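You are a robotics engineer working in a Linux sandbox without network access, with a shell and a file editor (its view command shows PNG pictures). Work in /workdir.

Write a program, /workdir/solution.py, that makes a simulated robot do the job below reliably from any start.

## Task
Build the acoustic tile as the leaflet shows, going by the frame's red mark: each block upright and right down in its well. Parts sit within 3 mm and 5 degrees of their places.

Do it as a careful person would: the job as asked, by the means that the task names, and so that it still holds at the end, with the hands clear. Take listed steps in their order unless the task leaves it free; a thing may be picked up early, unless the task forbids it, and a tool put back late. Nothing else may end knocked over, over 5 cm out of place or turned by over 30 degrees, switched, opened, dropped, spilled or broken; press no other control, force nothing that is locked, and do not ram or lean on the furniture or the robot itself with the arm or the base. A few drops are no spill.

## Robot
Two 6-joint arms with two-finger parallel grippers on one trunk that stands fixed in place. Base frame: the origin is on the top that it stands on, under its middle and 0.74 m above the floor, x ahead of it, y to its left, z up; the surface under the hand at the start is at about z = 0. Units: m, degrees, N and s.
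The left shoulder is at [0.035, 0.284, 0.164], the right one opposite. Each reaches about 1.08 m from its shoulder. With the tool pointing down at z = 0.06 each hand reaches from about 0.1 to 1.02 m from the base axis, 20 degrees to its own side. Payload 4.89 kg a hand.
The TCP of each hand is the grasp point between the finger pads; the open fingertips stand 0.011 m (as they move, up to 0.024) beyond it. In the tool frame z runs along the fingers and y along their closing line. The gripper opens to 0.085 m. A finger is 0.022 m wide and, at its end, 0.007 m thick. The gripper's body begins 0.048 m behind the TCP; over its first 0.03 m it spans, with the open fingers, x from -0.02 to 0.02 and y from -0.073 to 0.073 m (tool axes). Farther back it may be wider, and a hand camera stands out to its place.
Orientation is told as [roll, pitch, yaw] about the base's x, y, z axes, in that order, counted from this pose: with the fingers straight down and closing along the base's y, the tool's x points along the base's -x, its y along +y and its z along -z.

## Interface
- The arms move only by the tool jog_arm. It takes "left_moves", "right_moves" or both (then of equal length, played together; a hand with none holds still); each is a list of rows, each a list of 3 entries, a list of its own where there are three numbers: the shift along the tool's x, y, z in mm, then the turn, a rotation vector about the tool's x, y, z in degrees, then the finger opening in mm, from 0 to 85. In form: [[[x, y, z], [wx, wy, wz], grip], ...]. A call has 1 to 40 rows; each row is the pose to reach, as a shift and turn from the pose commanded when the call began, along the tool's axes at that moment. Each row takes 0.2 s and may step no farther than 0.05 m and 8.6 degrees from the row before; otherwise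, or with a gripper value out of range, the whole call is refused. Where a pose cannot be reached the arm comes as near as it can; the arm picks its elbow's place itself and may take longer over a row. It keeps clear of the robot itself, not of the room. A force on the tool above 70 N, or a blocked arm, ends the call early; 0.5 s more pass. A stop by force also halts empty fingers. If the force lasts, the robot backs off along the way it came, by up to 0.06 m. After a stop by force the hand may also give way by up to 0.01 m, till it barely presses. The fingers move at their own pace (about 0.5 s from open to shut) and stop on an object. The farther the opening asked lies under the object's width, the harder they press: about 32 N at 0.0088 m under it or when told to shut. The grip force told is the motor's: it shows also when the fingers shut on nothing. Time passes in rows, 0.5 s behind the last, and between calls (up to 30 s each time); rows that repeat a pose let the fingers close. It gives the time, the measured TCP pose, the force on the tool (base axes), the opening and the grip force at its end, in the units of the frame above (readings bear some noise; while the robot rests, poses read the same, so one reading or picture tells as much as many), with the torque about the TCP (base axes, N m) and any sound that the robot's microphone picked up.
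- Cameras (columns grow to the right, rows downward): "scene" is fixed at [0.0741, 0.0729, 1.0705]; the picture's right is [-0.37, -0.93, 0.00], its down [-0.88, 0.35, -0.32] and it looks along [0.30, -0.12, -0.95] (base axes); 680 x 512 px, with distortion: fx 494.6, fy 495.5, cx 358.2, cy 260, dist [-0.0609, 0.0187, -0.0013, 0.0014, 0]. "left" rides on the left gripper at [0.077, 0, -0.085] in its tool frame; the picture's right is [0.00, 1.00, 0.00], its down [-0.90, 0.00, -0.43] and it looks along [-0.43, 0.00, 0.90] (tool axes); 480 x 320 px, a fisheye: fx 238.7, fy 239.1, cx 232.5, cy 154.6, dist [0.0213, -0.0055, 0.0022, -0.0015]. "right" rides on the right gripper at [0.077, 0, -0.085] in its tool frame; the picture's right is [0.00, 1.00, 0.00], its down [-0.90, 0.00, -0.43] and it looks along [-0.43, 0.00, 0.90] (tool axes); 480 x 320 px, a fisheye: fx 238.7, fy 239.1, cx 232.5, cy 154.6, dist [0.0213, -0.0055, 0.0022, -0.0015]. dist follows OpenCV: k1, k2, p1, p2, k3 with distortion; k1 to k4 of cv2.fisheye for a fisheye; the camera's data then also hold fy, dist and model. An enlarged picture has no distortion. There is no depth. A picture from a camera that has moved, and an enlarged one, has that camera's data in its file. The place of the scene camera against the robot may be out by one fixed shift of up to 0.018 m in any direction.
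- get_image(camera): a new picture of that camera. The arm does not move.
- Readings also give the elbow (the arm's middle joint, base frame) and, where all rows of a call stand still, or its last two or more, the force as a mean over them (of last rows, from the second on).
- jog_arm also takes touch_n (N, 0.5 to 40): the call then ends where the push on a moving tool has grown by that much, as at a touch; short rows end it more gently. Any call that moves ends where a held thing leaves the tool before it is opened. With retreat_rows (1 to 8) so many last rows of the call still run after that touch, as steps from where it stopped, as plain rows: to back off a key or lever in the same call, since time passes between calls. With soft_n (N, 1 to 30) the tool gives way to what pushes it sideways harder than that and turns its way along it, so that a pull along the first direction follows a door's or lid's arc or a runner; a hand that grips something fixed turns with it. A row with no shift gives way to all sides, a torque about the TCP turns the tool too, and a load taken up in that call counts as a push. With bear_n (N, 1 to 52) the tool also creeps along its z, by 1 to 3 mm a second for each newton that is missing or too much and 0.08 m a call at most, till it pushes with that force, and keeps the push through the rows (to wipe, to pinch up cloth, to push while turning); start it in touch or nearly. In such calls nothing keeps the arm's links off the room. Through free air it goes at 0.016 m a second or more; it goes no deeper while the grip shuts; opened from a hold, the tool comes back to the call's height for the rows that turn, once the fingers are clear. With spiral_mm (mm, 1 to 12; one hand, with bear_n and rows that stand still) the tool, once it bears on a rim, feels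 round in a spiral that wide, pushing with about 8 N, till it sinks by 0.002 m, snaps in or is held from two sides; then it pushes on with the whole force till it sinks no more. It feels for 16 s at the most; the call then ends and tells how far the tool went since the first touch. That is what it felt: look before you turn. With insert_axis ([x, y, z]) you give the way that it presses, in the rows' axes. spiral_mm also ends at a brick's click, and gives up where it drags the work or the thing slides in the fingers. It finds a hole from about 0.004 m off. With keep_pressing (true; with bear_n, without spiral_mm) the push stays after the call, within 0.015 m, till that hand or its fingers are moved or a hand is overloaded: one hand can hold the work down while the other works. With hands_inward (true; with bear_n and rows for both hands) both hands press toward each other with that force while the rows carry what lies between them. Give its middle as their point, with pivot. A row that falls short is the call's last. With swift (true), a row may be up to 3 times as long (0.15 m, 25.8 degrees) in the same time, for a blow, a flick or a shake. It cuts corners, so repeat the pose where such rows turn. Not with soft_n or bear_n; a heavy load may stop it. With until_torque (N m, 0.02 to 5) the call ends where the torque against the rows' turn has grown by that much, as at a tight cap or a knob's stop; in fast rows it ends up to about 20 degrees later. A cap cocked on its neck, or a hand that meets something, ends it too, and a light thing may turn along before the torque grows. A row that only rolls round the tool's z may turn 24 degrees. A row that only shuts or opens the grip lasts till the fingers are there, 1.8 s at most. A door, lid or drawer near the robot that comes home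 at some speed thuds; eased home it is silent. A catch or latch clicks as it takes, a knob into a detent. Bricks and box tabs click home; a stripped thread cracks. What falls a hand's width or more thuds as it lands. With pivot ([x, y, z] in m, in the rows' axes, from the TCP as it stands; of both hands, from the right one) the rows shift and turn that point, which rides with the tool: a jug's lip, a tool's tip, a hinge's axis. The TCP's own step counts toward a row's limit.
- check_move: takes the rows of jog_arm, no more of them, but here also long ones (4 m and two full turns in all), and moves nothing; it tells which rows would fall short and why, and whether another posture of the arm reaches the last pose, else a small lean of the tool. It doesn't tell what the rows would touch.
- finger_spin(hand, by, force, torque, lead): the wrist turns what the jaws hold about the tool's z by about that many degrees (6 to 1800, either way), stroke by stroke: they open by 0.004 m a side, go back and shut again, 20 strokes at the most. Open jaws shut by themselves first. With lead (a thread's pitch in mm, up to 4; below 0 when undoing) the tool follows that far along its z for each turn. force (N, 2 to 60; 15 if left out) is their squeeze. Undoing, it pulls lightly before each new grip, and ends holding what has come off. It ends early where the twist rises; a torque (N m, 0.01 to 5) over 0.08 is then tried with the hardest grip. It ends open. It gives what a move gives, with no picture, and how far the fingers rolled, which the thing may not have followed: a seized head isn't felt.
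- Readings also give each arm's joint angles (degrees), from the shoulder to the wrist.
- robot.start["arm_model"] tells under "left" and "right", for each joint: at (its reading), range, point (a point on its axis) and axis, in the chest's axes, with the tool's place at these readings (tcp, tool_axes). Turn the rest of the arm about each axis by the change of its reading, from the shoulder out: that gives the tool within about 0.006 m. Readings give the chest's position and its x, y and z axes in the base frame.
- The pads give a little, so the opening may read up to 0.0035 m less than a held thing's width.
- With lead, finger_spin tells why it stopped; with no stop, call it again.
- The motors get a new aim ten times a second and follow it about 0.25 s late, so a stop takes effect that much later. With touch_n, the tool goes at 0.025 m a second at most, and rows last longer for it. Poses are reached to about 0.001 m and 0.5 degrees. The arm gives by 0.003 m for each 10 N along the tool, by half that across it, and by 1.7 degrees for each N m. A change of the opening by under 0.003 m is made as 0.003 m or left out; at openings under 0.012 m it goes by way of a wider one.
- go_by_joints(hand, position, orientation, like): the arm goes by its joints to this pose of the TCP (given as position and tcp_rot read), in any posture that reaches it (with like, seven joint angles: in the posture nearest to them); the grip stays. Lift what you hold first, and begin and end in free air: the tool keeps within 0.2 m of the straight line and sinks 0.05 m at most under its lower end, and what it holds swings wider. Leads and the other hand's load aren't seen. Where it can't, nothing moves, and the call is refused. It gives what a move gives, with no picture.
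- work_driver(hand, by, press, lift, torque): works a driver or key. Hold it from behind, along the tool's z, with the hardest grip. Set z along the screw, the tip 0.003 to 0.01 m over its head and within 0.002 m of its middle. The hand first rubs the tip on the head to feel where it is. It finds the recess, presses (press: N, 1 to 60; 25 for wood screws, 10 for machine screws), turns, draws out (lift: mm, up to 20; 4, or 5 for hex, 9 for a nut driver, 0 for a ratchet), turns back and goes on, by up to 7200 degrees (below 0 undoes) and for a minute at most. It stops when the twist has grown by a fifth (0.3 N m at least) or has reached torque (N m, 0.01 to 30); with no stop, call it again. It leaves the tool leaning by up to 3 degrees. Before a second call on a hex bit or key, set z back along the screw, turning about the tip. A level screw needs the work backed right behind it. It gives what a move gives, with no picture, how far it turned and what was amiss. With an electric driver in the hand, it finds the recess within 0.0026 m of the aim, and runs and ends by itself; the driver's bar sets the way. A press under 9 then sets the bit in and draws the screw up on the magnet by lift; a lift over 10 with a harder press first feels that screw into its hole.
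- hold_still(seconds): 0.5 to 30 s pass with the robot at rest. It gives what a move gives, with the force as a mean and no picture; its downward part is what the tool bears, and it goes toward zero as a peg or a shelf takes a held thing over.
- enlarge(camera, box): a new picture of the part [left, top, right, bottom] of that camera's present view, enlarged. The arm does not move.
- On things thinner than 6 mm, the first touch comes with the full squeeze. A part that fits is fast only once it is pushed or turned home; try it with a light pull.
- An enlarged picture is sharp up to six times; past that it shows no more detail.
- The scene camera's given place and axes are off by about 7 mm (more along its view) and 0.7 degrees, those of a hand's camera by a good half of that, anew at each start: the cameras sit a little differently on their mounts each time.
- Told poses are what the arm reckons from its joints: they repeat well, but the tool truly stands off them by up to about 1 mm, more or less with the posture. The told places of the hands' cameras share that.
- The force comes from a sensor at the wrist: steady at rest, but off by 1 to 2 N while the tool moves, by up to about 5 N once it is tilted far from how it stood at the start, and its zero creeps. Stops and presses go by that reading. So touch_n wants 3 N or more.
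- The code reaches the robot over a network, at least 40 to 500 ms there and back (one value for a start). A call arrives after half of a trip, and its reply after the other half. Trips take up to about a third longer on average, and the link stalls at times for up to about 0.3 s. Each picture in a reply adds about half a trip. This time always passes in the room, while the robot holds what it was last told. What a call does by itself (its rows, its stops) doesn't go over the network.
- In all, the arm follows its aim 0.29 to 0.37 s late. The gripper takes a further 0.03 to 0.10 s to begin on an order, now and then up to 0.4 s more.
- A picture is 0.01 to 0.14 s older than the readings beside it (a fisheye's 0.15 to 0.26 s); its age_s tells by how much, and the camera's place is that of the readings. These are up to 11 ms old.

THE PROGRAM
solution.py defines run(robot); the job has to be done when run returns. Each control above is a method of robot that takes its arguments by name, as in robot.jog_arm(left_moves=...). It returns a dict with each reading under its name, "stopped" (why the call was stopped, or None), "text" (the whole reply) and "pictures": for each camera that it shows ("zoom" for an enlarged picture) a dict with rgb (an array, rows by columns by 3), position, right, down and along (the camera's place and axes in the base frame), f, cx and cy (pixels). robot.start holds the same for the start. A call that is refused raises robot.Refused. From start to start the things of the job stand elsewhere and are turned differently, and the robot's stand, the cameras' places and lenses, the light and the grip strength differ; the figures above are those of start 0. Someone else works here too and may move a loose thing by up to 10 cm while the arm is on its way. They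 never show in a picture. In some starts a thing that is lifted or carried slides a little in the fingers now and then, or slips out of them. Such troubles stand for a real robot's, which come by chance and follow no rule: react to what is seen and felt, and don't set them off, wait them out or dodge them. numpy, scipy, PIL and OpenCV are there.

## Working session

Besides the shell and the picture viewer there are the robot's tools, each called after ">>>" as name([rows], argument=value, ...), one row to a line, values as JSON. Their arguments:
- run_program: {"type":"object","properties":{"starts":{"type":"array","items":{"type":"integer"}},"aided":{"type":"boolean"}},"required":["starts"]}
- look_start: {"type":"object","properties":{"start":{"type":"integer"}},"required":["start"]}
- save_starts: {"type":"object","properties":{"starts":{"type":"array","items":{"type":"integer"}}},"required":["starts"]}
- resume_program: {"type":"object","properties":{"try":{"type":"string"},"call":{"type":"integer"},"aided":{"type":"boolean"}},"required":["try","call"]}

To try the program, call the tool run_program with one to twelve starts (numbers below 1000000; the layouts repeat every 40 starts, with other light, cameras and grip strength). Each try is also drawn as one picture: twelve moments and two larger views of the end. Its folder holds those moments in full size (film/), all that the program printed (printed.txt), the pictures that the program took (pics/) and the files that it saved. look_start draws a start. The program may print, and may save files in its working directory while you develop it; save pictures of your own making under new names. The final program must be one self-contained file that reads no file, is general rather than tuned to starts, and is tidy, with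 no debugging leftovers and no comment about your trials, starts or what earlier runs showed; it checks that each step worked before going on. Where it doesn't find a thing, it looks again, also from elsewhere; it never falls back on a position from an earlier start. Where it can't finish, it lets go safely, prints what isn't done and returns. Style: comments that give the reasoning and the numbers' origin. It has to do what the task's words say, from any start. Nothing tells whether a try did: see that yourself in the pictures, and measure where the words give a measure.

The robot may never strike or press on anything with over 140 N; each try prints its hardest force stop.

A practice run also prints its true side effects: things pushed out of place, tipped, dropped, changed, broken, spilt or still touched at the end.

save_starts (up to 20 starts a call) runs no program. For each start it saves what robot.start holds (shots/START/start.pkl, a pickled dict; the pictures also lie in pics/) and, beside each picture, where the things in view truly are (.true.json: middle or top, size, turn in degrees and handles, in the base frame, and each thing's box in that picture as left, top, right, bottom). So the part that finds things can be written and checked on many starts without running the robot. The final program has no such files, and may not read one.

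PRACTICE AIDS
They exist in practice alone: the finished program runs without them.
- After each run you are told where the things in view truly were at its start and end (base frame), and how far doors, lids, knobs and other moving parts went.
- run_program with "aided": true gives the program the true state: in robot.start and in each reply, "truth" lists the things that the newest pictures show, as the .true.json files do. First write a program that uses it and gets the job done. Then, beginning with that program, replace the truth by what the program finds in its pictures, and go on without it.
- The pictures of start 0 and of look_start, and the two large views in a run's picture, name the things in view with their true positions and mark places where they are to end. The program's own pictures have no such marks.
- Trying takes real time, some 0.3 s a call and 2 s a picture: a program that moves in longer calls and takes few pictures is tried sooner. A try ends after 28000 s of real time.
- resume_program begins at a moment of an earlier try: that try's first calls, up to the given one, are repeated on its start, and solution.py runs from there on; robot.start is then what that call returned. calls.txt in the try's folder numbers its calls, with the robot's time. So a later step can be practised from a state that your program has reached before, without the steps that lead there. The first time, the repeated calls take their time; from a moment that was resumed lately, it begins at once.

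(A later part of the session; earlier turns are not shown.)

View /tmp/m0.png

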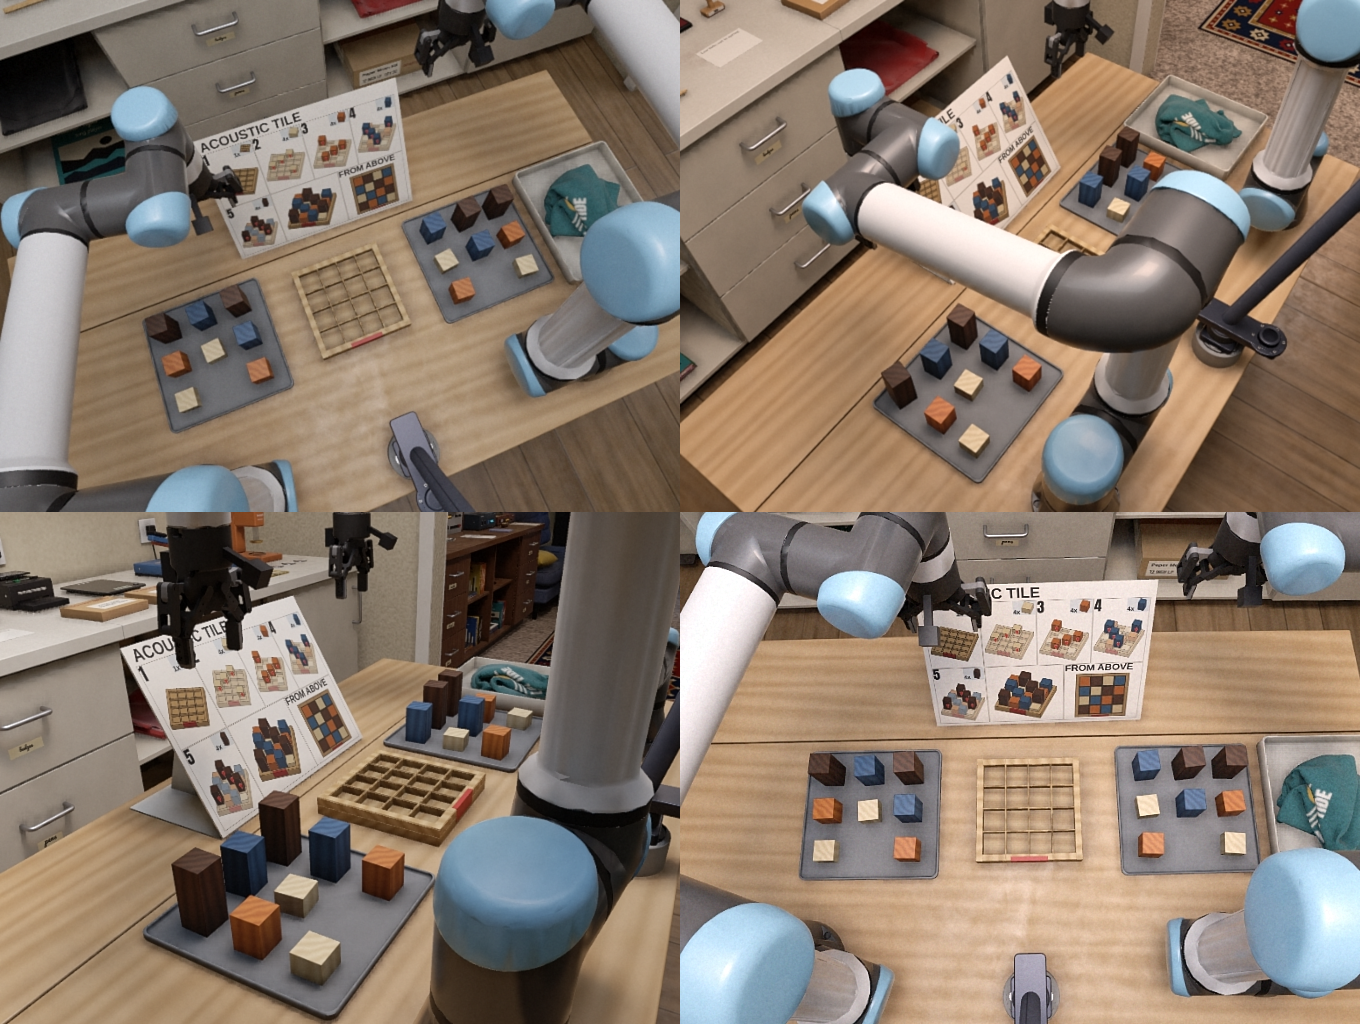

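View /tmp/m1.png

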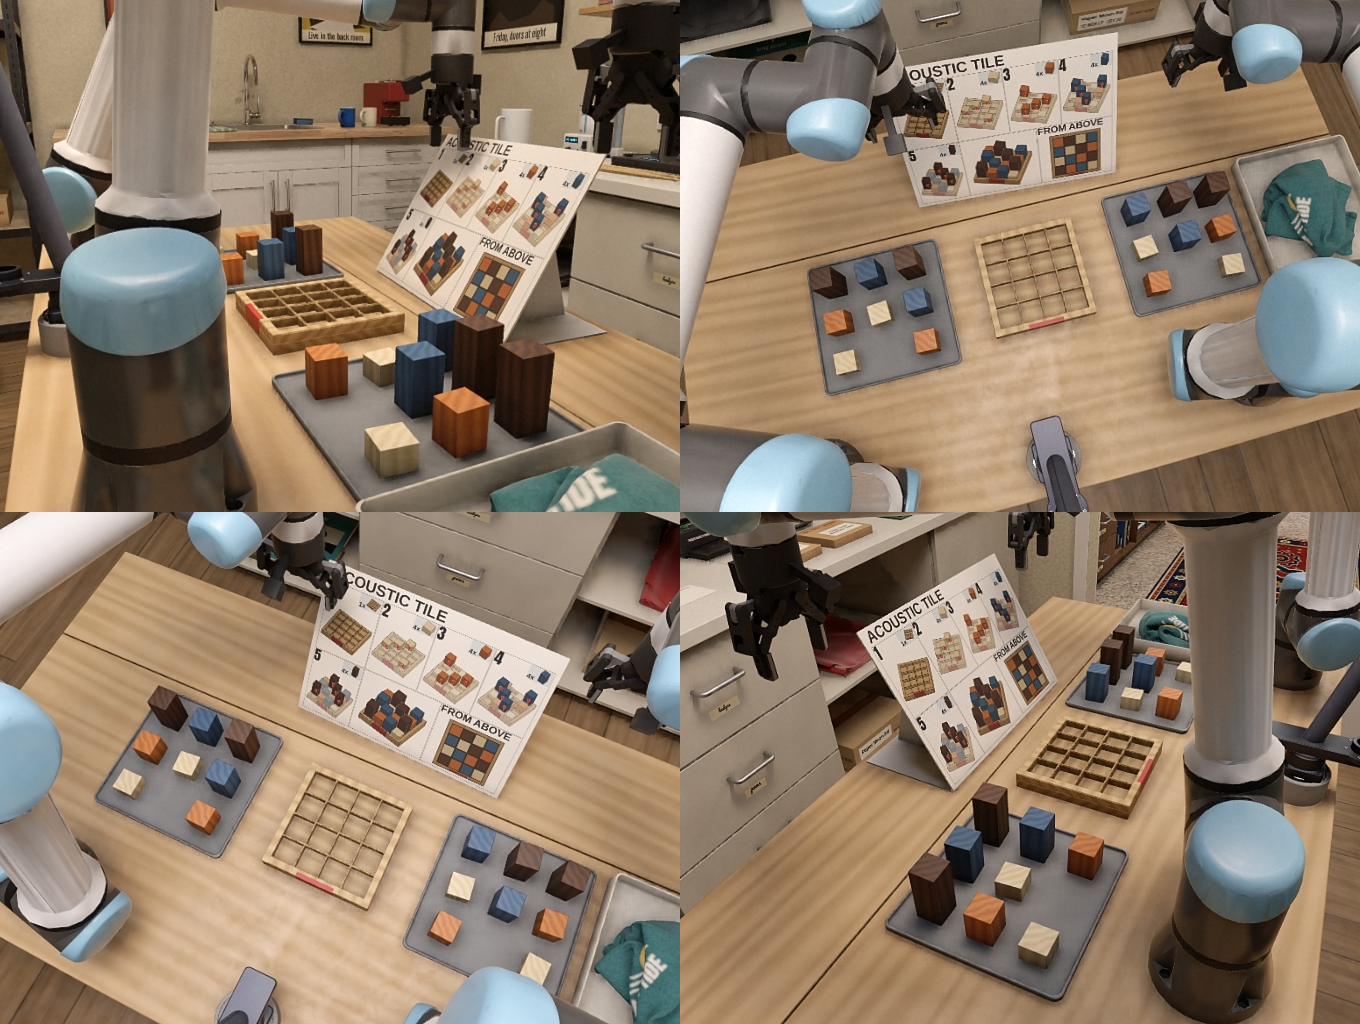

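View /tmp/m2.png

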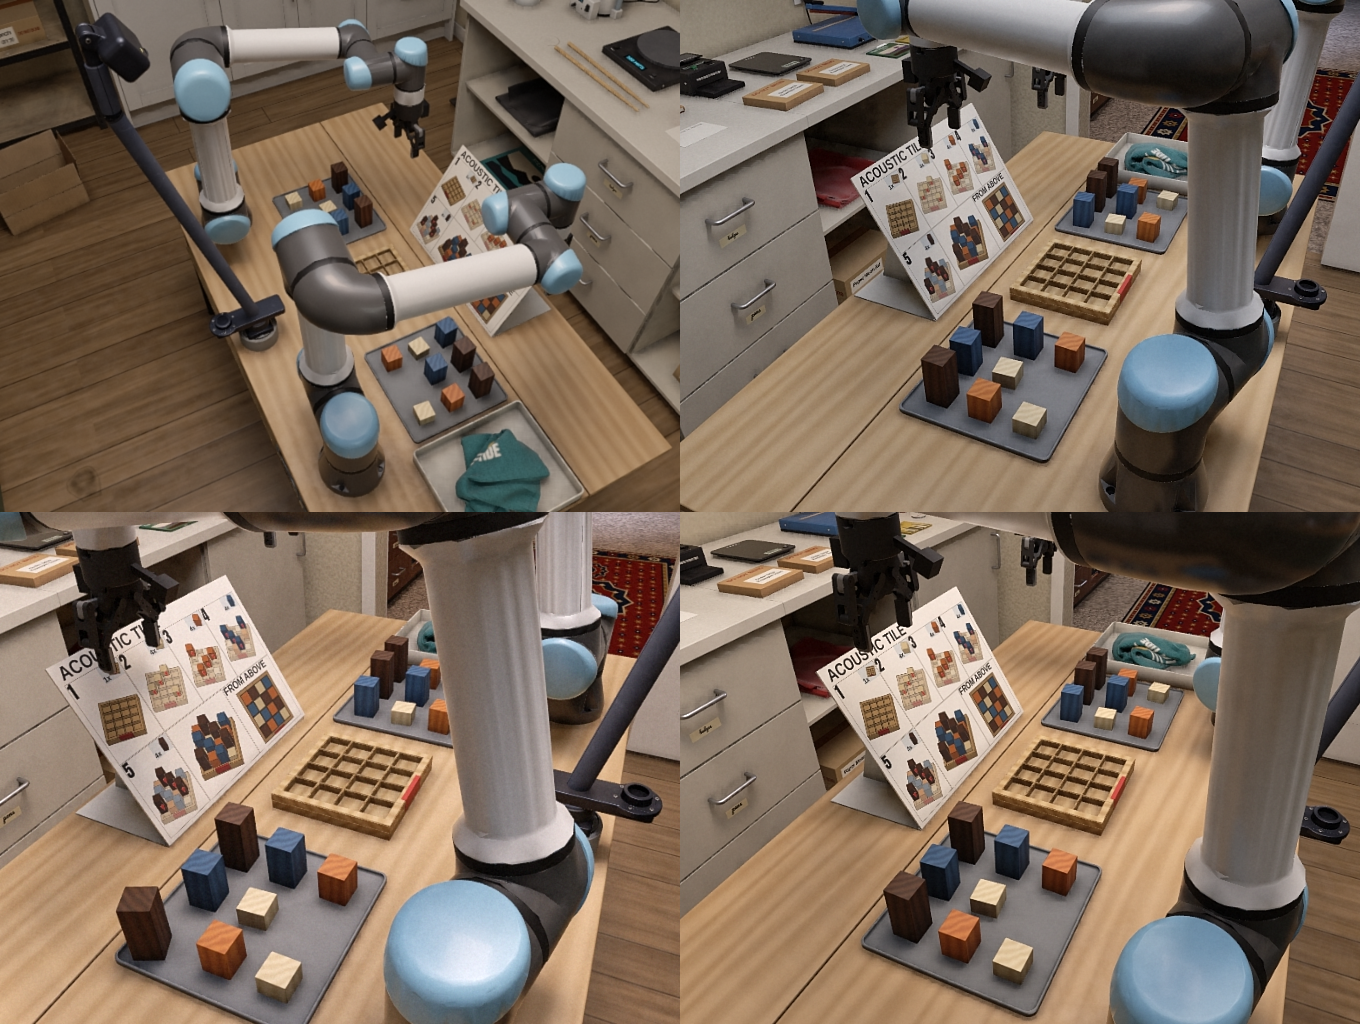

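```bash
cd /workdir; python3 -c "
import pickle,json,numpy as np
for i in range(40):
    s=pickle.load(open(f'shots/{i}/start.pkl','rb'))
    t=json.load(open(f'shots/{i}/pics/000_scene.true.json'))['things']
    p=s['pictures']
    print(i,s['left_position'],s['left_tcp_rot'],s['right_position'],s['right_tcp_rot'],p['scene']['position'],p['scene']['f'],p['left']['f'],p['right']['f'],s['chest position'],len(t))
    print('    ',' '.join(f\"{x['name'][:2]}({x['centre'][0]:.3f},{x['centre'][1]:.3f},{x['centre'][2]:.3f},{x['yaw']:.0f})\" for x in t[:16:3]), set(x['name'] for x in t if 'block' not in x['name']))
"
```

```text
0 [0.5258, 0.196, 0.2665] [0.0, 0.0, 0.0] [0.6082, -0.3125, 0.3319] [0.0, 0.0, -0.1] [0.0741 0.0729 1.0705] 494.6 238.7 238.7 [-0.0001, -0.0002, 0.1642] 16
     cr(0.340,0.310,0.020,-85) cr(0.263,-0.390,0.020,-95) or(0.340,-0.390,0.030,-86) bl(0.340,0.230,0.040,-89) br(0.417,0.390,0.050,-91) br(0.417,-0.390,0.050,-92) set()
1 [0.5326, 0.3024, 0.2941] [0.1, 0.1, 0.1] [0.5423, -0.258, 0.2898] [0.0, 0.0, -0.1] [-0.0965  0.7462  1.1714] 670.7 238.7 238.7 [0.0001, 0.0002, 0.1642] 16
     cr(0.340,0.360,0.020,-85) cr(0.263,-0.340,0.020,-95) or(0.340,-0.340,0.030,-86) bl(0.340,0.280,0.040,-89) br(0.431,0.445,0.050,75) br(0.417,-0.340,0.050,-92) set()
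2 [0.5179, 0.2165, 0.278] [0.0, 0.0, 0.0] [0.6265, -0.347, 0.2545] [0.0, 0.0, 0.0] [-0.009   0.8051  0.4958] 630.0 238.7 238.7 [0.0, 0.0001, 0.1641] 16
     cr(0.340,0.310,0.020,-85) cr(0.263,-0.390,0.020,-95) or(0.340,-0.390,0.030,-86) bl(0.340,0.230,0.040,-89) br(0.417,0.390,0.050,-91) br(0.417,-0.390,0.050,-92) set()
3 [0.5495, 0.1161, 0.3492] [0.0, -0.1, 0.0] [0.5974, -0.3011, 0.35] [0.0, 0.1, 0.0] [9.750e-02 5.000e-04 1.085e+00] 556.0 238.7 238.7 [-0.0001, 0.0001, 0.1641] 16
     cr(0.340,0.310,0.020,-85) cr(0.263,-0.390,0.020,-95) or(0.340,-0.390,0.030,-86) bl(0.340,0.230,0.040,-89) br(0.417,0.390,0.050,-91) br(0.417,-0.390,0.050,-92) set()
4 [0.6445, 0.0584, 0.2563] [0.0, 0.0, -0.1] [0.6038, -0.3823, 0.2851] [-0.2, -0.1, 0.0] [ 0.014  -0.8985  0.3472] 604.7 238.7 238.7 [-0.0001, 0.0002, 0.164] 16
     cr(0.340,0.260,0.020,-85) cr(0.263,-0.440,0.020,-95) or(0.340,-0.440,0.030,-86) bl(0.340,0.180,0.040,-89) br(0.417,0.340,0.050,-91) br(0.417,-0.440,0.050,-92) set()
5 [0.5508, 0.1068, 0.3147] [0.0, 0.0, 0.0] [0.5658, -0.4015, 0.25] [0.0, 0.0, 0.0] [0.1092 0.0215 1.063 ] 535.8 238.7 238.7 [-0.0, 0.0001, 0.1641] 16
     cr(0.340,0.260,0.020,-85) cr(0.263,-0.440,0.020,-95) or(0.340,-0.440,0.030,-86) bl(0.340,0.180,0.040,-89) br(0.417,0.340,0.050,-91) br(0.417,-0.440,0.050,-92) set()
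6 [0.6192, 0.1877, 0.2607] [0.0, 0.0, -0.1] [0.5806, -0.3259, 0.3418] [-0.1, -0.1, -0.1] [ 0.0766 -0.1557  1.0582] 603.9 238.7 238.7 [0.0001, -0.0, 0.1641] 16
     cr(0.340,0.310,0.020,-85) cr(0.263,-0.390,0.020,-95) or(0.340,-0.390,0.030,-86) bl(0.340,0.230,0.040,-89) br(0.417,0.390,0.050,-91) br(0.417,-0.390,0.050,-92) set()
7 [0.6522, 0.4061, 0.3013] [0.0, 0.0, -0.1] [0.552, -0.1002, 0.2923] [0.1, -0.1, -0.1] [0.0878 0.8697 0.6432] 577.4 238.7 238.7 [0.0001, -0.0, 0.164] 16
     cr(0.340,0.410,0.020,-85) cr(0.263,-0.290,0.020,-95) or(0.340,-0.290,0.030,-86) bl(0.340,0.330,0.040,-89) br(0.417,0.490,0.050,-91) br(0.417,-0.290,0.050,-92) set()
8 [0.526, 0.1942, 0.2889] [0.0, 0.1, -0.1] [0.5516, -0.337, 0.3126] [0.0, 0.1, 0.0] [-0.1708 -0.9816  1.4425] 670.7 238.7 238.7 [0.0001, 0.0001, 0.1641] 16
     cr(0.340,0.310,0.020,-85) cr(0.263,-0.390,0.020,-95) or(0.340,-0.390,0.030,-86) bl(0.340,0.230,0.040,-89) br(0.417,0.390,0.050,-91) br(0.417,-0.390,0.050,-92) set()
9 [0.5439, 0.1369, 0.3444] [-0.1, -0.1, -0.1] [0.5056, -0.2434, 0.2904] [-0.1, 0.0, 0.0] [-0.0644  1.0432  0.78  ] 670.7 238.7 238.7 [0.0001, -0.0001, 0.164] 16
     cr(0.340,0.310,0.020,-85) cr(0.263,-0.390,0.020,-95) or(0.340,-0.390,0.030,-86) bl(0.340,0.230,0.040,-89) br(0.417,0.390,0.050,-91) br(0.417,-0.390,0.050,-92) set()
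10 [0.6126, 0.1548, 0.2647] [0.0, 0.0, 0.0] [0.6354, -0.3215, 0.3044] [0.0, 0.0, -0.1] [0.0099 0.7696 0.6331] 617.3 238.7 238.7 [0.0001, -0.0001, 0.1639] 16
     cr(0.340,0.310,0.020,-85) cr(0.263,-0.390,0.020,-95) or(0.340,-0.390,0.030,-86) bl(0.340,0.230,0.040,-89) br(0.435,0.408,0.050,-156) br(0.417,-0.390,0.050,-92) set()
11 [0.5422, 0.1445, 0.3438] [0.0, 0.0, 0.0] [0.5631, -0.4368, 0.2519] [0.0, 0.0, 0.0] [0.0742 0.7092 0.6371] 563.6 238.7 238.7 [0.0001, -0.0001, 0.164] 16
     cr(0.340,0.260,0.020,-85) cr(0.263,-0.440,0.020,-95) or(0.340,-0.440,0.030,-86) bl(0.340,0.180,0.040,-89) br(0.417,0.340,0.050,-91) br(0.417,-0.440,0.050,-92) set()
12 [0.5401, 0.1513, 0.3496] [0.0, 0.0, 0.0] [0.5505, -0.3713, 0.2486] [-0.2, -0.1, 0.0] [0.0712 0.1156 1.0548] 544.8 238.7 238.7 [0.0001, 0.0, 0.1639] 16
     cr(0.340,0.310,0.020,-85) cr(0.263,-0.390,0.020,-95) or(0.340,-0.390,0.030,-86) bl(0.340,0.230,0.040,-89) br(0.417,0.390,0.050,-91) br(0.417,-0.390,0.050,-92) set()
13 [0.5457, 0.1297, 0.2552] [0.0, 0.0, -0.1] [0.6323, -0.2883, 0.3366] [0.0, 0.0, 0.0] [-0.5196 -1.16    1.0427] 670.7 238.7 238.7 [0.0, -0.0, 0.1641] 16
     cr(0.340,0.310,0.020,-85) cr(0.263,-0.390,0.020,-95) or(0.340,-0.390,0.030,-86) bl(0.340,0.230,0.040,-89) br(0.417,0.390,0.050,-91) br(0.417,-0.390,0.050,-92) set()
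14 [0.5529, 0.091, 0.2661] [0.0, 0.1, 0.0] [0.5957, -0.3756, 0.3292] [-0.2, 0.0, 0.0] [-0.5278 -1.1224  1.1423] 670.7 238.7 238.7 [-0.0001, 0.0002, 0.1641] 16
     cr(0.340,0.260,0.020,-85) cr(0.263,-0.440,0.020,-95) or(0.340,-0.440,0.030,-86) bl(0.340,0.180,0.040,-89) br(0.417,0.340,0.050,-91) br(0.417,-0.440,0.050,-92) set()
15 [0.5367, 0.1635, 0.2907] [0.0, 0.0, 0.0] [0.5403, -0.2699, 0.3109] [0.0, 0.1, 0.0] [ 0.0855 -0.278   1.0206] 460.3 238.7 238.7 [-0.0, -0.0, 0.1639] 16
     cr(0.340,0.310,0.020,-85) cr(0.263,-0.390,0.020,-95) or(0.340,-0.390,0.030,-86) bl(0.340,0.230,0.040,-89) br(0.417,0.390,0.050,-91) br(0.417,-0.390,0.050,-92) set()
16 [0.5259, 0.1958, 0.2546] [0.0, -0.1, 0.0] [0.6607, -0.3653, 0.2932] [-0.2, 0.0, 0.0] [0.0748 0.0695 1.0903] 470.2 238.7 238.7 [0.0, -0.0, 0.1639] 16
     cr(0.340,0.310,0.020,-85) cr(0.263,-0.390,0.020,-95) or(0.340,-0.390,0.030,-86) bl(0.340,0.230,0.040,-89) br(0.428,0.419,0.050,180) br(0.417,-0.390,0.050,-92) set()
17 [0.543, 0.1414, 0.3372] [0.0, 0.0, 0.0] [0.6041, -0.3868, 0.2471] [-0.1, -0.1, 0.0] [0.0564 0.1365 1.0708] 510.7 238.7 238.7 [-0.0001, 0.0, 0.1639] 16
     cr(0.340,0.310,0.020,-85) cr(0.263,-0.390,0.020,-95) or(0.340,-0.390,0.030,-86) bl(0.340,0.230,0.040,-89) br(0.417,0.390,0.050,-91) br(0.417,-0.390,0.050,-92) set()
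18 [0.6635, 0.2806, 0.2902] [0.1, -0.1, 0.0] [0.5266, -0.1937, 0.2718] [0.0, -0.1, 0.0] [-0.682   1.5709  1.3926] 670.7 238.7 238.7 [-0.0, 0.0001, 0.164] 16
     cr(0.340,0.360,0.020,-85) cr(0.263,-0.340,0.020,-95) or(0.340,-0.340,0.030,-86) bl(0.340,0.280,0.040,-89) br(0.417,0.440,0.050,-91) br(0.417,-0.340,0.050,-92) set()
19 [0.5524, 0.0955, 0.2875] [0.0, 0.0, 0.0] [0.6189, -0.4315, 0.3115] [0.0, 0.0, 0.0] [-0.0871 -0.0057  0.8193] 376.6 238.7 238.7 [0.0, 0.0, 0.164] 16
     cr(0.290,0.260,0.020,-85) cr(0.213,-0.440,0.020,-95) or(0.290,-0.440,0.030,-86) bl(0.290,0.180,0.040,-89) br(0.367,0.340,0.050,-91) br(0.367,-0.440,0.050,-92) set()
20 [0.5459, 0.1295, 0.324] [0.0, 0.0, 0.0] [0.5198, -0.4418, 0.2737] [0.0, 0.0, 0.0] [0.0945 0.0357 1.0667] 537.2 238.7 238.7 [-0.0, 0.0, 0.164] 16
     cr(0.340,0.260,0.020,-85) cr(0.263,-0.440,0.020,-95) or(0.340,-0.440,0.030,-86) bl(0.340,0.180,0.040,-89) br(0.417,0.340,0.050,-91) br(0.417,-0.440,0.050,-92) set()
21 [0.5473, 0.1226, 0.3166] [-0.1, 0.0, 0.0] [0.5104, -0.2333, 0.3457] [0.0, 0.0, 0.0] [ 0.0316 -0.7077  0.6783] 641.0 238.7 238.7 [0.0001, -0.0001, 0.164] 16
     cr(0.340,0.310,0.020,-85) cr(0.263,-0.390,0.020,-95) or(0.340,-0.390,0.030,-86) bl(0.340,0.230,0.040,-89) br(0.417,0.390,0.050,-91) br(0.417,-0.390,0.050,-92) set()
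22 [0.5254, 0.1968, 0.2637] [0.0, 0.1, 0.0] [0.6329, -0.3576, 0.262] [-0.2, -0.1, 0.0] [-0.282  -0.8177  1.5353] 670.7 238.7 238.7 [0.0002, -0.0, 0.1641] 16
     cr(0.340,0.310,0.020,-85) cr(0.263,-0.390,0.020,-95) or(0.340,-0.390,0.030,-86) bl(0.340,0.230,0.040,-89) br(0.417,0.390,0.050,-91) br(0.417,-0.390,0.050,-92) set()
23 [0.5251, 0.198, 0.3465] [0.0, -0.1, 0.0] [0.6508, -0.4276, 0.2679] [0.0, 0.0, 0.0] [-0.4662 -0.7356  0.9262] 670.7 238.7 238.7 [0.0003, -0.0001, 0.164] 16
     cr(0.340,0.310,0.020,-85) cr(0.263,-0.390,0.020,-95) or(0.340,-0.390,0.030,-86) bl(0.340,0.230,0.040,-89) br(0.417,0.390,0.050,-91) br(0.417,-0.390,0.050,-92) set()
24 [0.5181, 0.2152, 0.293] [0.0, 0.0, 0.0] [0.5076, -0.3391, 0.3506] [0.0, 0.0, 0.0] [ 0.0186 -0.0716  1.0567] 541.8 238.7 238.7 [-0.0001, 0.0001, 0.164] 16
     cr(0.340,0.310,0.020,-85) cr(0.263,-0.390,0.020,-95) or(0.340,-0.390,0.030,-86) bl(0.340,0.230,0.040,-89) br(0.426,0.409,0.050,170) br(0.417,-0.390,0.050,-92) set()
25 [0.5601, 0.0289, 0.3106] [0.0, 0.0, -0.1] [0.4683, -0.3955, 0.3404] [-0.1, 0.1, 0.0] [-0.006  -0.6049  0.8794] 445.0 238.7 238.7 [-0.0001, -0.0, 0.1638] 16
     cr(0.290,0.260,0.020,-85) cr(0.213,-0.440,0.020,-95) or(0.290,-0.440,0.030,-86) bl(0.290,0.180,0.040,-89) br(0.367,0.340,0.050,-91) br(0.367,-0.440,0.050,-92) set()
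26 [0.6391, 0.1006, 0.2564] [0.0, 0.0, -0.1] [0.6171, -0.4643, 0.3351] [0.1, -0.1, 0.0] [ 0.0856 -0.1323  1.1054] 454.5 238.7 238.7 [-0.0, -0.0, 0.1641] 16
     cr(0.340,0.260,0.020,-85) cr(0.263,-0.440,0.020,-95) or(0.340,-0.440,0.030,-86) bl(0.340,0.180,0.040,-89) br(0.417,0.340,0.050,-91) br(0.417,-0.440,0.050,-92) set()
27 [0.6132, 0.3057, 0.3322] [0.0, 0.0, 0.0] [0.5104, -0.2334, 0.316] [0.0, -0.1, 0.0] [-0.3001 -0.8851  1.4388] 670.7 238.7 238.7 [0.0, -0.0001, 0.1641] 16
     cr(0.340,0.360,0.020,-85) cr(0.263,-0.340,0.020,-95) or(0.340,-0.340,0.030,-86) bl(0.340,0.280,0.040,-89) br(0.417,0.440,0.050,-91) br(0.417,-0.340,0.050,-92) set()
28 [0.5502, 0.2686, 0.2486] [0.0, -0.1, -0.1] [0.574, -0.2417, 0.2813] [-0.1, 0.0, -0.2] [-0.3634  0.8638  1.4676] 670.7 238.7 238.7 [-0.0, -0.0, 0.1641] 16
     cr(0.340,0.360,0.020,-85) cr(0.263,-0.340,0.020,-95) or(0.340,-0.340,0.030,-86) bl(0.340,0.280,0.040,-89) br(0.417,0.440,0.050,-91) br(0.417,-0.340,0.050,-92) set()
29 [0.523, 0.2032, 0.2739] [0.0, 0.1, -0.1] [0.568, -0.3576, 0.2446] [0.1, 0.0, -0.2] [0.0018 0.737  0.6371] 579.6 238.7 238.7 [0.0001, 0.0001, 0.164] 16
     cr(0.340,0.310,0.020,-85) cr(0.263,-0.390,0.020,-95) or(0.340,-0.390,0.030,-86) bl(0.340,0.230,0.040,-89) br(0.417,0.390,0.050,-91) br(0.417,-0.390,0.050,-92) set()
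30 [0.5375, 0.1611, 0.2624] [0.3, -0.1, -0.2] [0.594, -0.2575, 0.2702] [0.0, 0.0, -0.1] [-0.0671  0.6268  1.2093] 670.7 238.7 238.7 [-0.0002, 0.0, 0.1639] 16
     cr(0.340,0.310,0.020,-85) cr(0.263,-0.390,0.020,-95) or(0.340,-0.390,0.030,-86) bl(0.340,0.230,0.040,-89) br(0.417,0.390,0.050,-91) br(0.417,-0.390,0.050,-92) set()
31 [0.6377, 0.1763, 0.2498] [0.0, 0.0, -0.1] [0.6511, -0.3815, 0.2664] [-0.1, 0.0, 0.0] [-0.6277  1.6171  1.2897] 670.7 238.7 238.7 [-0.0, -0.0002, 0.164] 16
     cr(0.340,0.310,0.020,-85) cr(0.263,-0.390,0.020,-95) or(0.340,-0.390,0.030,-86) bl(0.340,0.230,0.040,-89) br(0.417,0.390,0.050,-91) br(0.417,-0.390,0.050,-92) set()
32 [0.5457, 0.1324, 0.3444] [-0.1, 0.0, 0.0] [0.5534, -0.2603, 0.3267] [0.0, 0.0, 0.0] [ 0.0216 -0.7411  0.6218] 545.7 238.7 238.7 [-0.0001, -0.0001, 0.164] 16
     cr(0.340,0.310,0.020,-85) cr(0.263,-0.390,0.020,-95) or(0.340,-0.390,0.030,-86) bl(0.340,0.230,0.040,-89) br(0.424,0.415,0.050,-168) br(0.417,-0.390,0.050,-92) set()
33 [0.5476, 0.1206, 0.3466] [0.0, -0.1, -0.1] [0.4677, -0.3956, 0.2578] [0.0, 0.0, 0.0] [ 0.0282 -0.7778  0.6375] 665.5 238.7 238.7 [0.0001, 0.0, 0.1639] 16
     cr(0.340,0.260,0.020,-85) cr(0.263,-0.440,0.020,-95) or(0.340,-0.440,0.030,-86) bl(0.340,0.180,0.040,-89) br(0.417,0.340,0.050,-91) br(0.417,-0.440,0.050,-92) set()
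34 [0.5604, 0.0283, 0.2662] [0.0, 0.0, 0.0] [0.5717, -0.4077, 0.2562] [0.0, 0.0, 0.0] [0.0118 0.7579 0.5457] 606.1 238.7 238.7 [-0.0, -0.0001, 0.164] 16
     cr(0.290,0.260,0.020,-85) cr(0.217,-0.444,0.020,-94) or(0.294,-0.443,0.030,-86) bl(0.290,0.180,0.040,-89) br(0.383,0.325,0.050,52) br(0.371,-0.442,0.050,-91) set()
35 [0.5454, 0.1332, 0.2525] [0.0, 0.1, 0.0] [0.5647, -0.2613, 0.3307] [0.0, 0.0, 0.0] [-0.4213 -0.8003  1.4385] 670.7 238.7 238.7 [-0.0001, -0.0002, 0.1641] 16
     cr(0.340,0.310,0.020,-85) cr(0.263,-0.390,0.020,-95) or(0.340,-0.390,0.030,-86) bl(0.340,0.230,0.040,-89) br(0.433,0.383,0.050,160) br(0.417,-0.390,0.050,-92) set()
36 [0.5347, 0.17, 0.2994] [0.1, 0.0, -0.1] [0.5156, -0.221, 0.3222] [0.1, 0.0, -0.1] [-0.2299  0.86    1.5126] 670.7 238.7 238.7 [-0.0, -0.0001, 0.164] 16
     cr(0.340,0.310,0.020,-85) cr(0.263,-0.390,0.020,-95) or(0.340,-0.390,0.030,-86) bl(0.340,0.230,0.040,-89) br(0.417,0.390,0.050,-91) br(0.417,-0.390,0.050,-92) set()
37 [0.5732, 0.3438, 0.2486] [0.0, 0.0, 0.0] [0.5788, -0.1959, 0.249] [0.0, 0.0, -0.1] [0.0828 0.0202 1.0622] 557.3 238.7 238.7 [-0.0001, 0.0002, 0.164] 16
     cr(0.340,0.360,0.020,-85) cr(0.263,-0.340,0.020,-95) or(0.340,-0.340,0.030,-86) bl(0.340,0.280,0.040,-89) br(0.417,0.440,0.050,-91) br(0.417,-0.340,0.050,-92) set()
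38 [0.4858, 0.3809, 0.2955] [0.0, 0.0, -0.1] [0.5355, -0.1661, 0.3234] [0.1, 0.0, -0.1] [-0.007   0.8022  0.6608] 601.9 238.7 238.7 [-0.0001, -0.0, 0.164] 16
     cr(0.340,0.410,0.020,-85) cr(0.263,-0.290,0.020,-95) or(0.340,-0.290,0.030,-86) bl(0.340,0.330,0.040,-89) br(0.417,0.490,0.050,-91) br(0.417,-0.290,0.050,-92) set()
39 [0.5471, 0.1256, 0.3253] [0.0, 0.0, -0.1] [0.5785, -0.3726, 0.3481] [-0.1, -0.1, 0.0] [ 0.1317 -0.7779  0.6494] 551.3 238.7 238.7 [0.0001, -0.0, 0.164] 16
     cr(0.340,0.310,0.020,-85) cr(0.263,-0.390,0.020,-95) or(0.340,-0.390,0.030,-86) bl(0.340,0.230,0.040,-89) br(0.417,0.390,0.050,-91) br(0.417,-0.390,0.050,-92) set()
```

>>> look_start(start=3)

```text
clock: 0.0
left_position: [0.5495, 0.1161, 0.3492]
left_tcp_rot: [0.0, -0.1, 0.0]
left_contact_force: [0.0, 0.0, 0.0]
left_torque: [0.0, 0.0, 0.0]
left_finger_gap: 0.0853
left_gripper_force: 0.1
left_joint angles: [18.4, 9.2, 0.0, 79.8, 89.1, 90.0, 18.5]
left_elbow: [0.122, 0.3921, 0.5841]
right_position: [0.5974, -0.3011, 0.35]
right_tcp_rot: [0.0, 0.1, 0.0]
right_contact_force: [0.0, 0.0, 0.0]
right_torque: [0.0, 0.0, 0.0]
right_finger_gap: 0.0853
right_gripper_force: 0.0
right_joint angles: [-1.6, 5.8, 0.0, 83.5, 89.1, 90.0, -1.6]
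right_elbow: [0.1029, -0.4139, 0.587]
chest position: [-0.0001, 0.0001, 0.1641]
chest axes: [[1.0, -0.0004, 0.0], [0.0004, 1.0, 0.0], [0.0, 0.0, 1.0]]
pictures: runs/003_start3/pics/000_scene.png, runs/003_start3/pics/000_right.png, runs/003_start3/pics/000_left.png
```

```bash
cd /workdir; python3 -c "
import pickle,json,numpy as np
ref=json.load(open(f'shots/0/pics/000_scene.true.json'))['things']
R=np.array([x['centre'] for x in ref])
for i in range(40):
    t=json.load(open(f'shots/{i}/pics/000_scene.true.json'))['things']
    C=np.array([x['centre'] for x in t])
    d=np.median(C-R,axis=0)
    e=C-R-d
    print(i,d[:2],[(t[k]['name'][:2],k,np.round(e[k]*1000).tolist(),t[k]['yaw'],t[k]['tilt']) for k in range(16) if np.abs(e[k]).max()>0.0015 or abs(t[k]['yaw']-ref[k]['yaw'])>1.5])
"
cat > /tmp/rect.py <<'E'
import pickle,json,numpy as np,cv2
def proj(p,P):
    P=np.asarray(P,float)-p['position']
    X=np.stack([P@p['right'],P@p['down'],P@p['along']],-1)
    x=X[...,0]/X[...,2];y=X[...,1]/X[...,2]
    k=p['dist']
    if p['model']=='fisheye':
        r=np.hypot(X[...,0],X[...,1]);th=np.arctan2(r,X[...,2]);td=th*(1+k[0]*th**2+k[1]*th**4+k[2]*th**6+k[3]*th**8)
        x=X[...,0]/r*td;y=X[...,1]/r*td
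    else:
        r2=x*x+y*y;g=1+k[0]*r2+k[1]*r2*r2+k[4]*r2**3
        x,y=x*g+2*k[2]*x*y+k[3]*(r2+2*x*x),y*g+k[2]*(r2+2*y*y)+2*k[3]*x*y
    return np.stack([p['f']*x+p['cx'],p.get('fy',p['f'])*y+p['cy']],-1)
if __name__=='__main__':
  ref=np.array([x['centre'] for x in json.load(open(f'shots/0/pics/000_scene.true.json'))['things']])
  ims=[]
  for i in range(40):
    p=pickle.load(open(f'shots/{i}/start.pkl','rb'))['pictures']['scene']
    d=np.median(np.array([x['centre'] for x in json.load(open(f'shots/{i}/pics/000_scene.true.json'))['things']])-ref,axis=0)
    xs=np.arange(0.7,0.18,-0.002)+d[0];ys=np.arange(0.2,-0.2,-0.002)+d[1]
    X,Y=np.meshgrid(xs,ys,indexing='ij')
    Z=np.where(X-d[0]>0.49,(X-d[0]-0.49)*1.5,0.02); X=np.where(X-d[0]>0.49,0.49+d[0]+(X-d[0]-0.49)*0.8,X)
    uv=proj(p,np.stack([X,Y,Z],-1)).astype(np.float32)
    im=cv2.remap(p['rgb'],uv[...,0],uv[...,1],cv2.INTER_CUBIC)
    cv2.putText(im,str(i),(2,250),0,0.6,(0,255,0),2)
    ims.append(im)
  cv2.imwrite('/tmp/r.png',np.vstack([np.hstack(ims[r*8:r*8+8]) for r in range(5)])[:,:,::-1])
E
python3 /tmp/rect.py
```

```text
0 [0. 0.] []
1 [0.   0.05] [('br', 12, [14.0, 5.0, 0.0], 75.0, 0)]
2 [0. 0.] []
3 [0. 0.] []
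4 [ 0.   -0.05] []
5 [ 0.   -0.05] []
6 [0. 0.] []
7 [0.  0.1] []
8 [0. 0.] []
9 [0. 0.] []
10 [0. 0.] [('br', 12, [18.0, 18.0, 0.0], -156.0, 0)]
11 [ 0.   -0.05] []
12 [0. 0.] []
13 [0. 0.] []
14 [ 0.   -0.05] []
15 [0. 0.] []
16 [0. 0.] [('br', 12, [11.0, 29.0, 0.0], 180.0, 0)]
17 [0. 0.] []
18 [0.   0.05] []
19 [-0.05 -0.05] []
20 [ 0.   -0.05] []
21 [0. 0.] []
22 [0. 0.] []
23 [0. 0.] []
24 [0. 0.] [('br', 12, [9.0, 19.0, 0.0], 170.0, 0)]
25 [-0.05 -0.05] []
26 [ 0.   -0.05] []
27 [0.   0.05] []
28 [0.   0.05] []
29 [0. 0.] []
30 [0. 0.] []
31 [0. 0.] []
32 [0. 0.] [('br', 12, [7.0, 25.0, 0.0], -168.0, 0)]
33 [ 0.   -0.05] []
34 [-0.049 -0.052] [('cr', 0, [-1.0, 2.0, 0.0], -85.0, 0), ('cr', 1, [-1.0, 2.0, 0.0], -90.0, 0), ('cr', 3, [3.0, -2.0, 0.0], -94.0, 0), ('or', 4, [-1.0, 2.0, 0.0], -89.0, 0), ('or', 5, [-1.0, 2.0, 0.0], -91.0, 0), ('or', 6, [3.0, -1.0, 0.0], -86.0, 0), ('or', 7, [0.0, -2.0, 0.0], -93.0, 0), ('bl', 8, [-1.0, 2.0, 0.0], -86.0, 0), ('bl', 9, [-1.0, 2.0, 0.0], -89.0, 0), ('bl', 11, [2.0, -1.0, 0.0], -89.0, 0), ('br', 12, [15.0, -13.0, 0.0], 52.0, 0), ('br', 13, [-1.0, 2.0, 0.0], -87.0, 0), ('br', 14, [2.0, -0.0, 0.0], -83.0, 0), ('br', 15, [3.0, -0.0, 0.0], -91.0, 0)]
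35 [0. 0.] [('br', 12, [16.0, -7.0, 0.0], 160.0, 0)]
36 [0. 0.] []
37 [0.   0.05] []
38 [0.  0.1] []
39 [0. 0.] []
```

View /tmp/r.png

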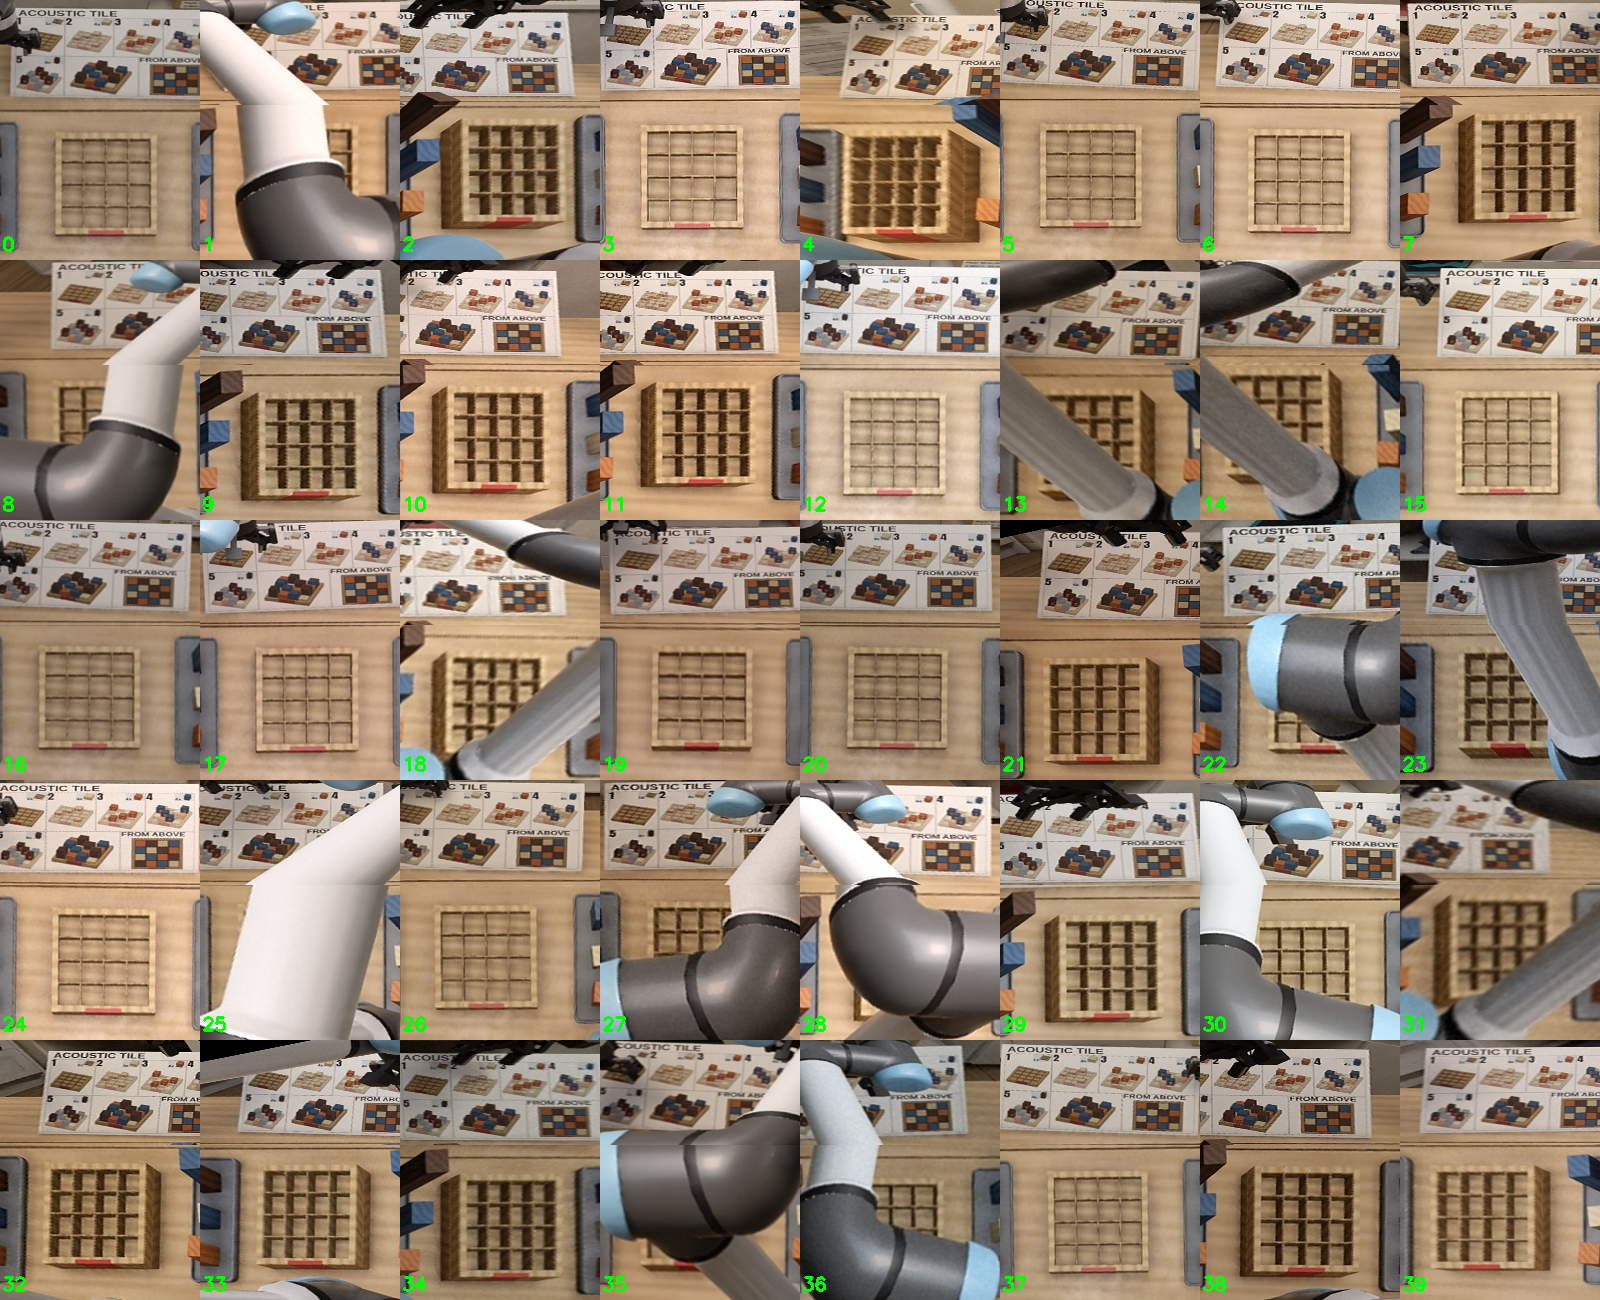

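```bash
mkdir -p /workdir/dev; cd /workdir; cat > dev/base.py <<'E'
import numpy as np, cv2, pickle, time
from scipy.spatial.transform import Rotation as Rot
DOWN=np.diag([-1.,1.,-1.])
def rot(rpy): return Rot.from_euler('xyz',rpy,degrees=True).as_matrix()@DOWN
class Arm:
    def __init__(s,robot,side):
        s.robot=robot;s.side=side;s.r=robot.start
        s.p=np.array(s.r[side+'_position']);s.R=rot(s.r[side+'_tcp_rot']);s.g=85
    def go(s,p,R=None,g=None,step=0.04,hold=0,**kw):
        p=np.array(p,float);R=s.R if R is None else R;g=s.g if g is None else g
        d=s.R.T@(p-s.p);w=Rot.from_matrix(s.R.T@R).as_rotvec(degrees=True)
        n=int(max(1,np.ceil(np.linalg.norm(d)/step),np.ceil(np.linalg.norm(w)/8)))
        rows=[[(d*1000*k/n).tolist(),(w*k/n).tolist(),g] for k in range(1,n+1)]
        rows+=[rows[-1]]*hold
        t=time.time()
        r=s.robot.jog_arm(**{s.side+'_moves':rows},**kw)
        s.p=p;s.R=R;s.g=g;s.r=r
        m=np.array(r[s.side+'_position'])
        print(s.side,'cmd',p,'err',np.round((m-p)*1000,1),r[s.side+'_tcp_rot'],'F',r[s.side+'_contact_force'],'gap',r[s.side+'_finger_gap'],r[s.side+'_gripper_force'],'clk',r['clock'],r['stopped'],list(r.get('pictures',{})),round(time.time()-t,1))
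        return r
E
cat dev/base.py > solution.py; cat >> solution.py <<'E'
def run(robot):
    L=Arm(robot,'left');Rr=Arm(robot,'right');log=[]
    r=L.go([0.40,0.2,0.30],rot([0,0,0]));print(r['text'])
    r=L.go([0.35,0.0,0.25]);log.append(r)
    r=robot.get_image(camera='left');print(r['text']);log.append(r)
    r=robot.enlarge(camera='left',box=[120,0,360,200]);print(r['text']);log.append(r)
    print({a:(b if a!='rgb' else b.shape) for a,b in r['pictures']['zoom'].items()})
    r=L.go([0.36,0.0,0.28],rot([0,-30,0]));log.append(r)
    r=robot.enlarge(camera='left',box=[60,0,400,200]);log.append(r)
    r=robot.enlarge(camera='left',box=[60,0,240,120]);log.append(r)
    r=robot.enlarge(camera='left',box=[220,0,400,120]);log.append(r)
    r=L.go([0.37,0.0,0.15],rot([0,0,0]));log.append(r)
    r=robot.enlarge(camera='left',box=[100,0,380,200]);log.append(r)
    r=L.go([0.37,0.0,0.15],rot([0,0,0]),g=40,hold=3);log.append(r)
    r=L.go([0.34,0.0,0.15],rot([0,0,90]),g=85);log.append(r)
    r=L.go([0.34,0.0,0.15],rot([0,0,0]));log.append(r)
    r=L.go([0.34,0.0,0.15],rot([0,0,-90]));log.append(r)
    r=L.go([0.34,0.31,0.25],rot([0,0,0]));log.append(r)
    r=L.go([0.34,0.31,0.13],rot([0,0,0]));log.append(r)
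    pickle.dump(log,open('log.pkl','wb'))
E
```

```text
(no output)
```

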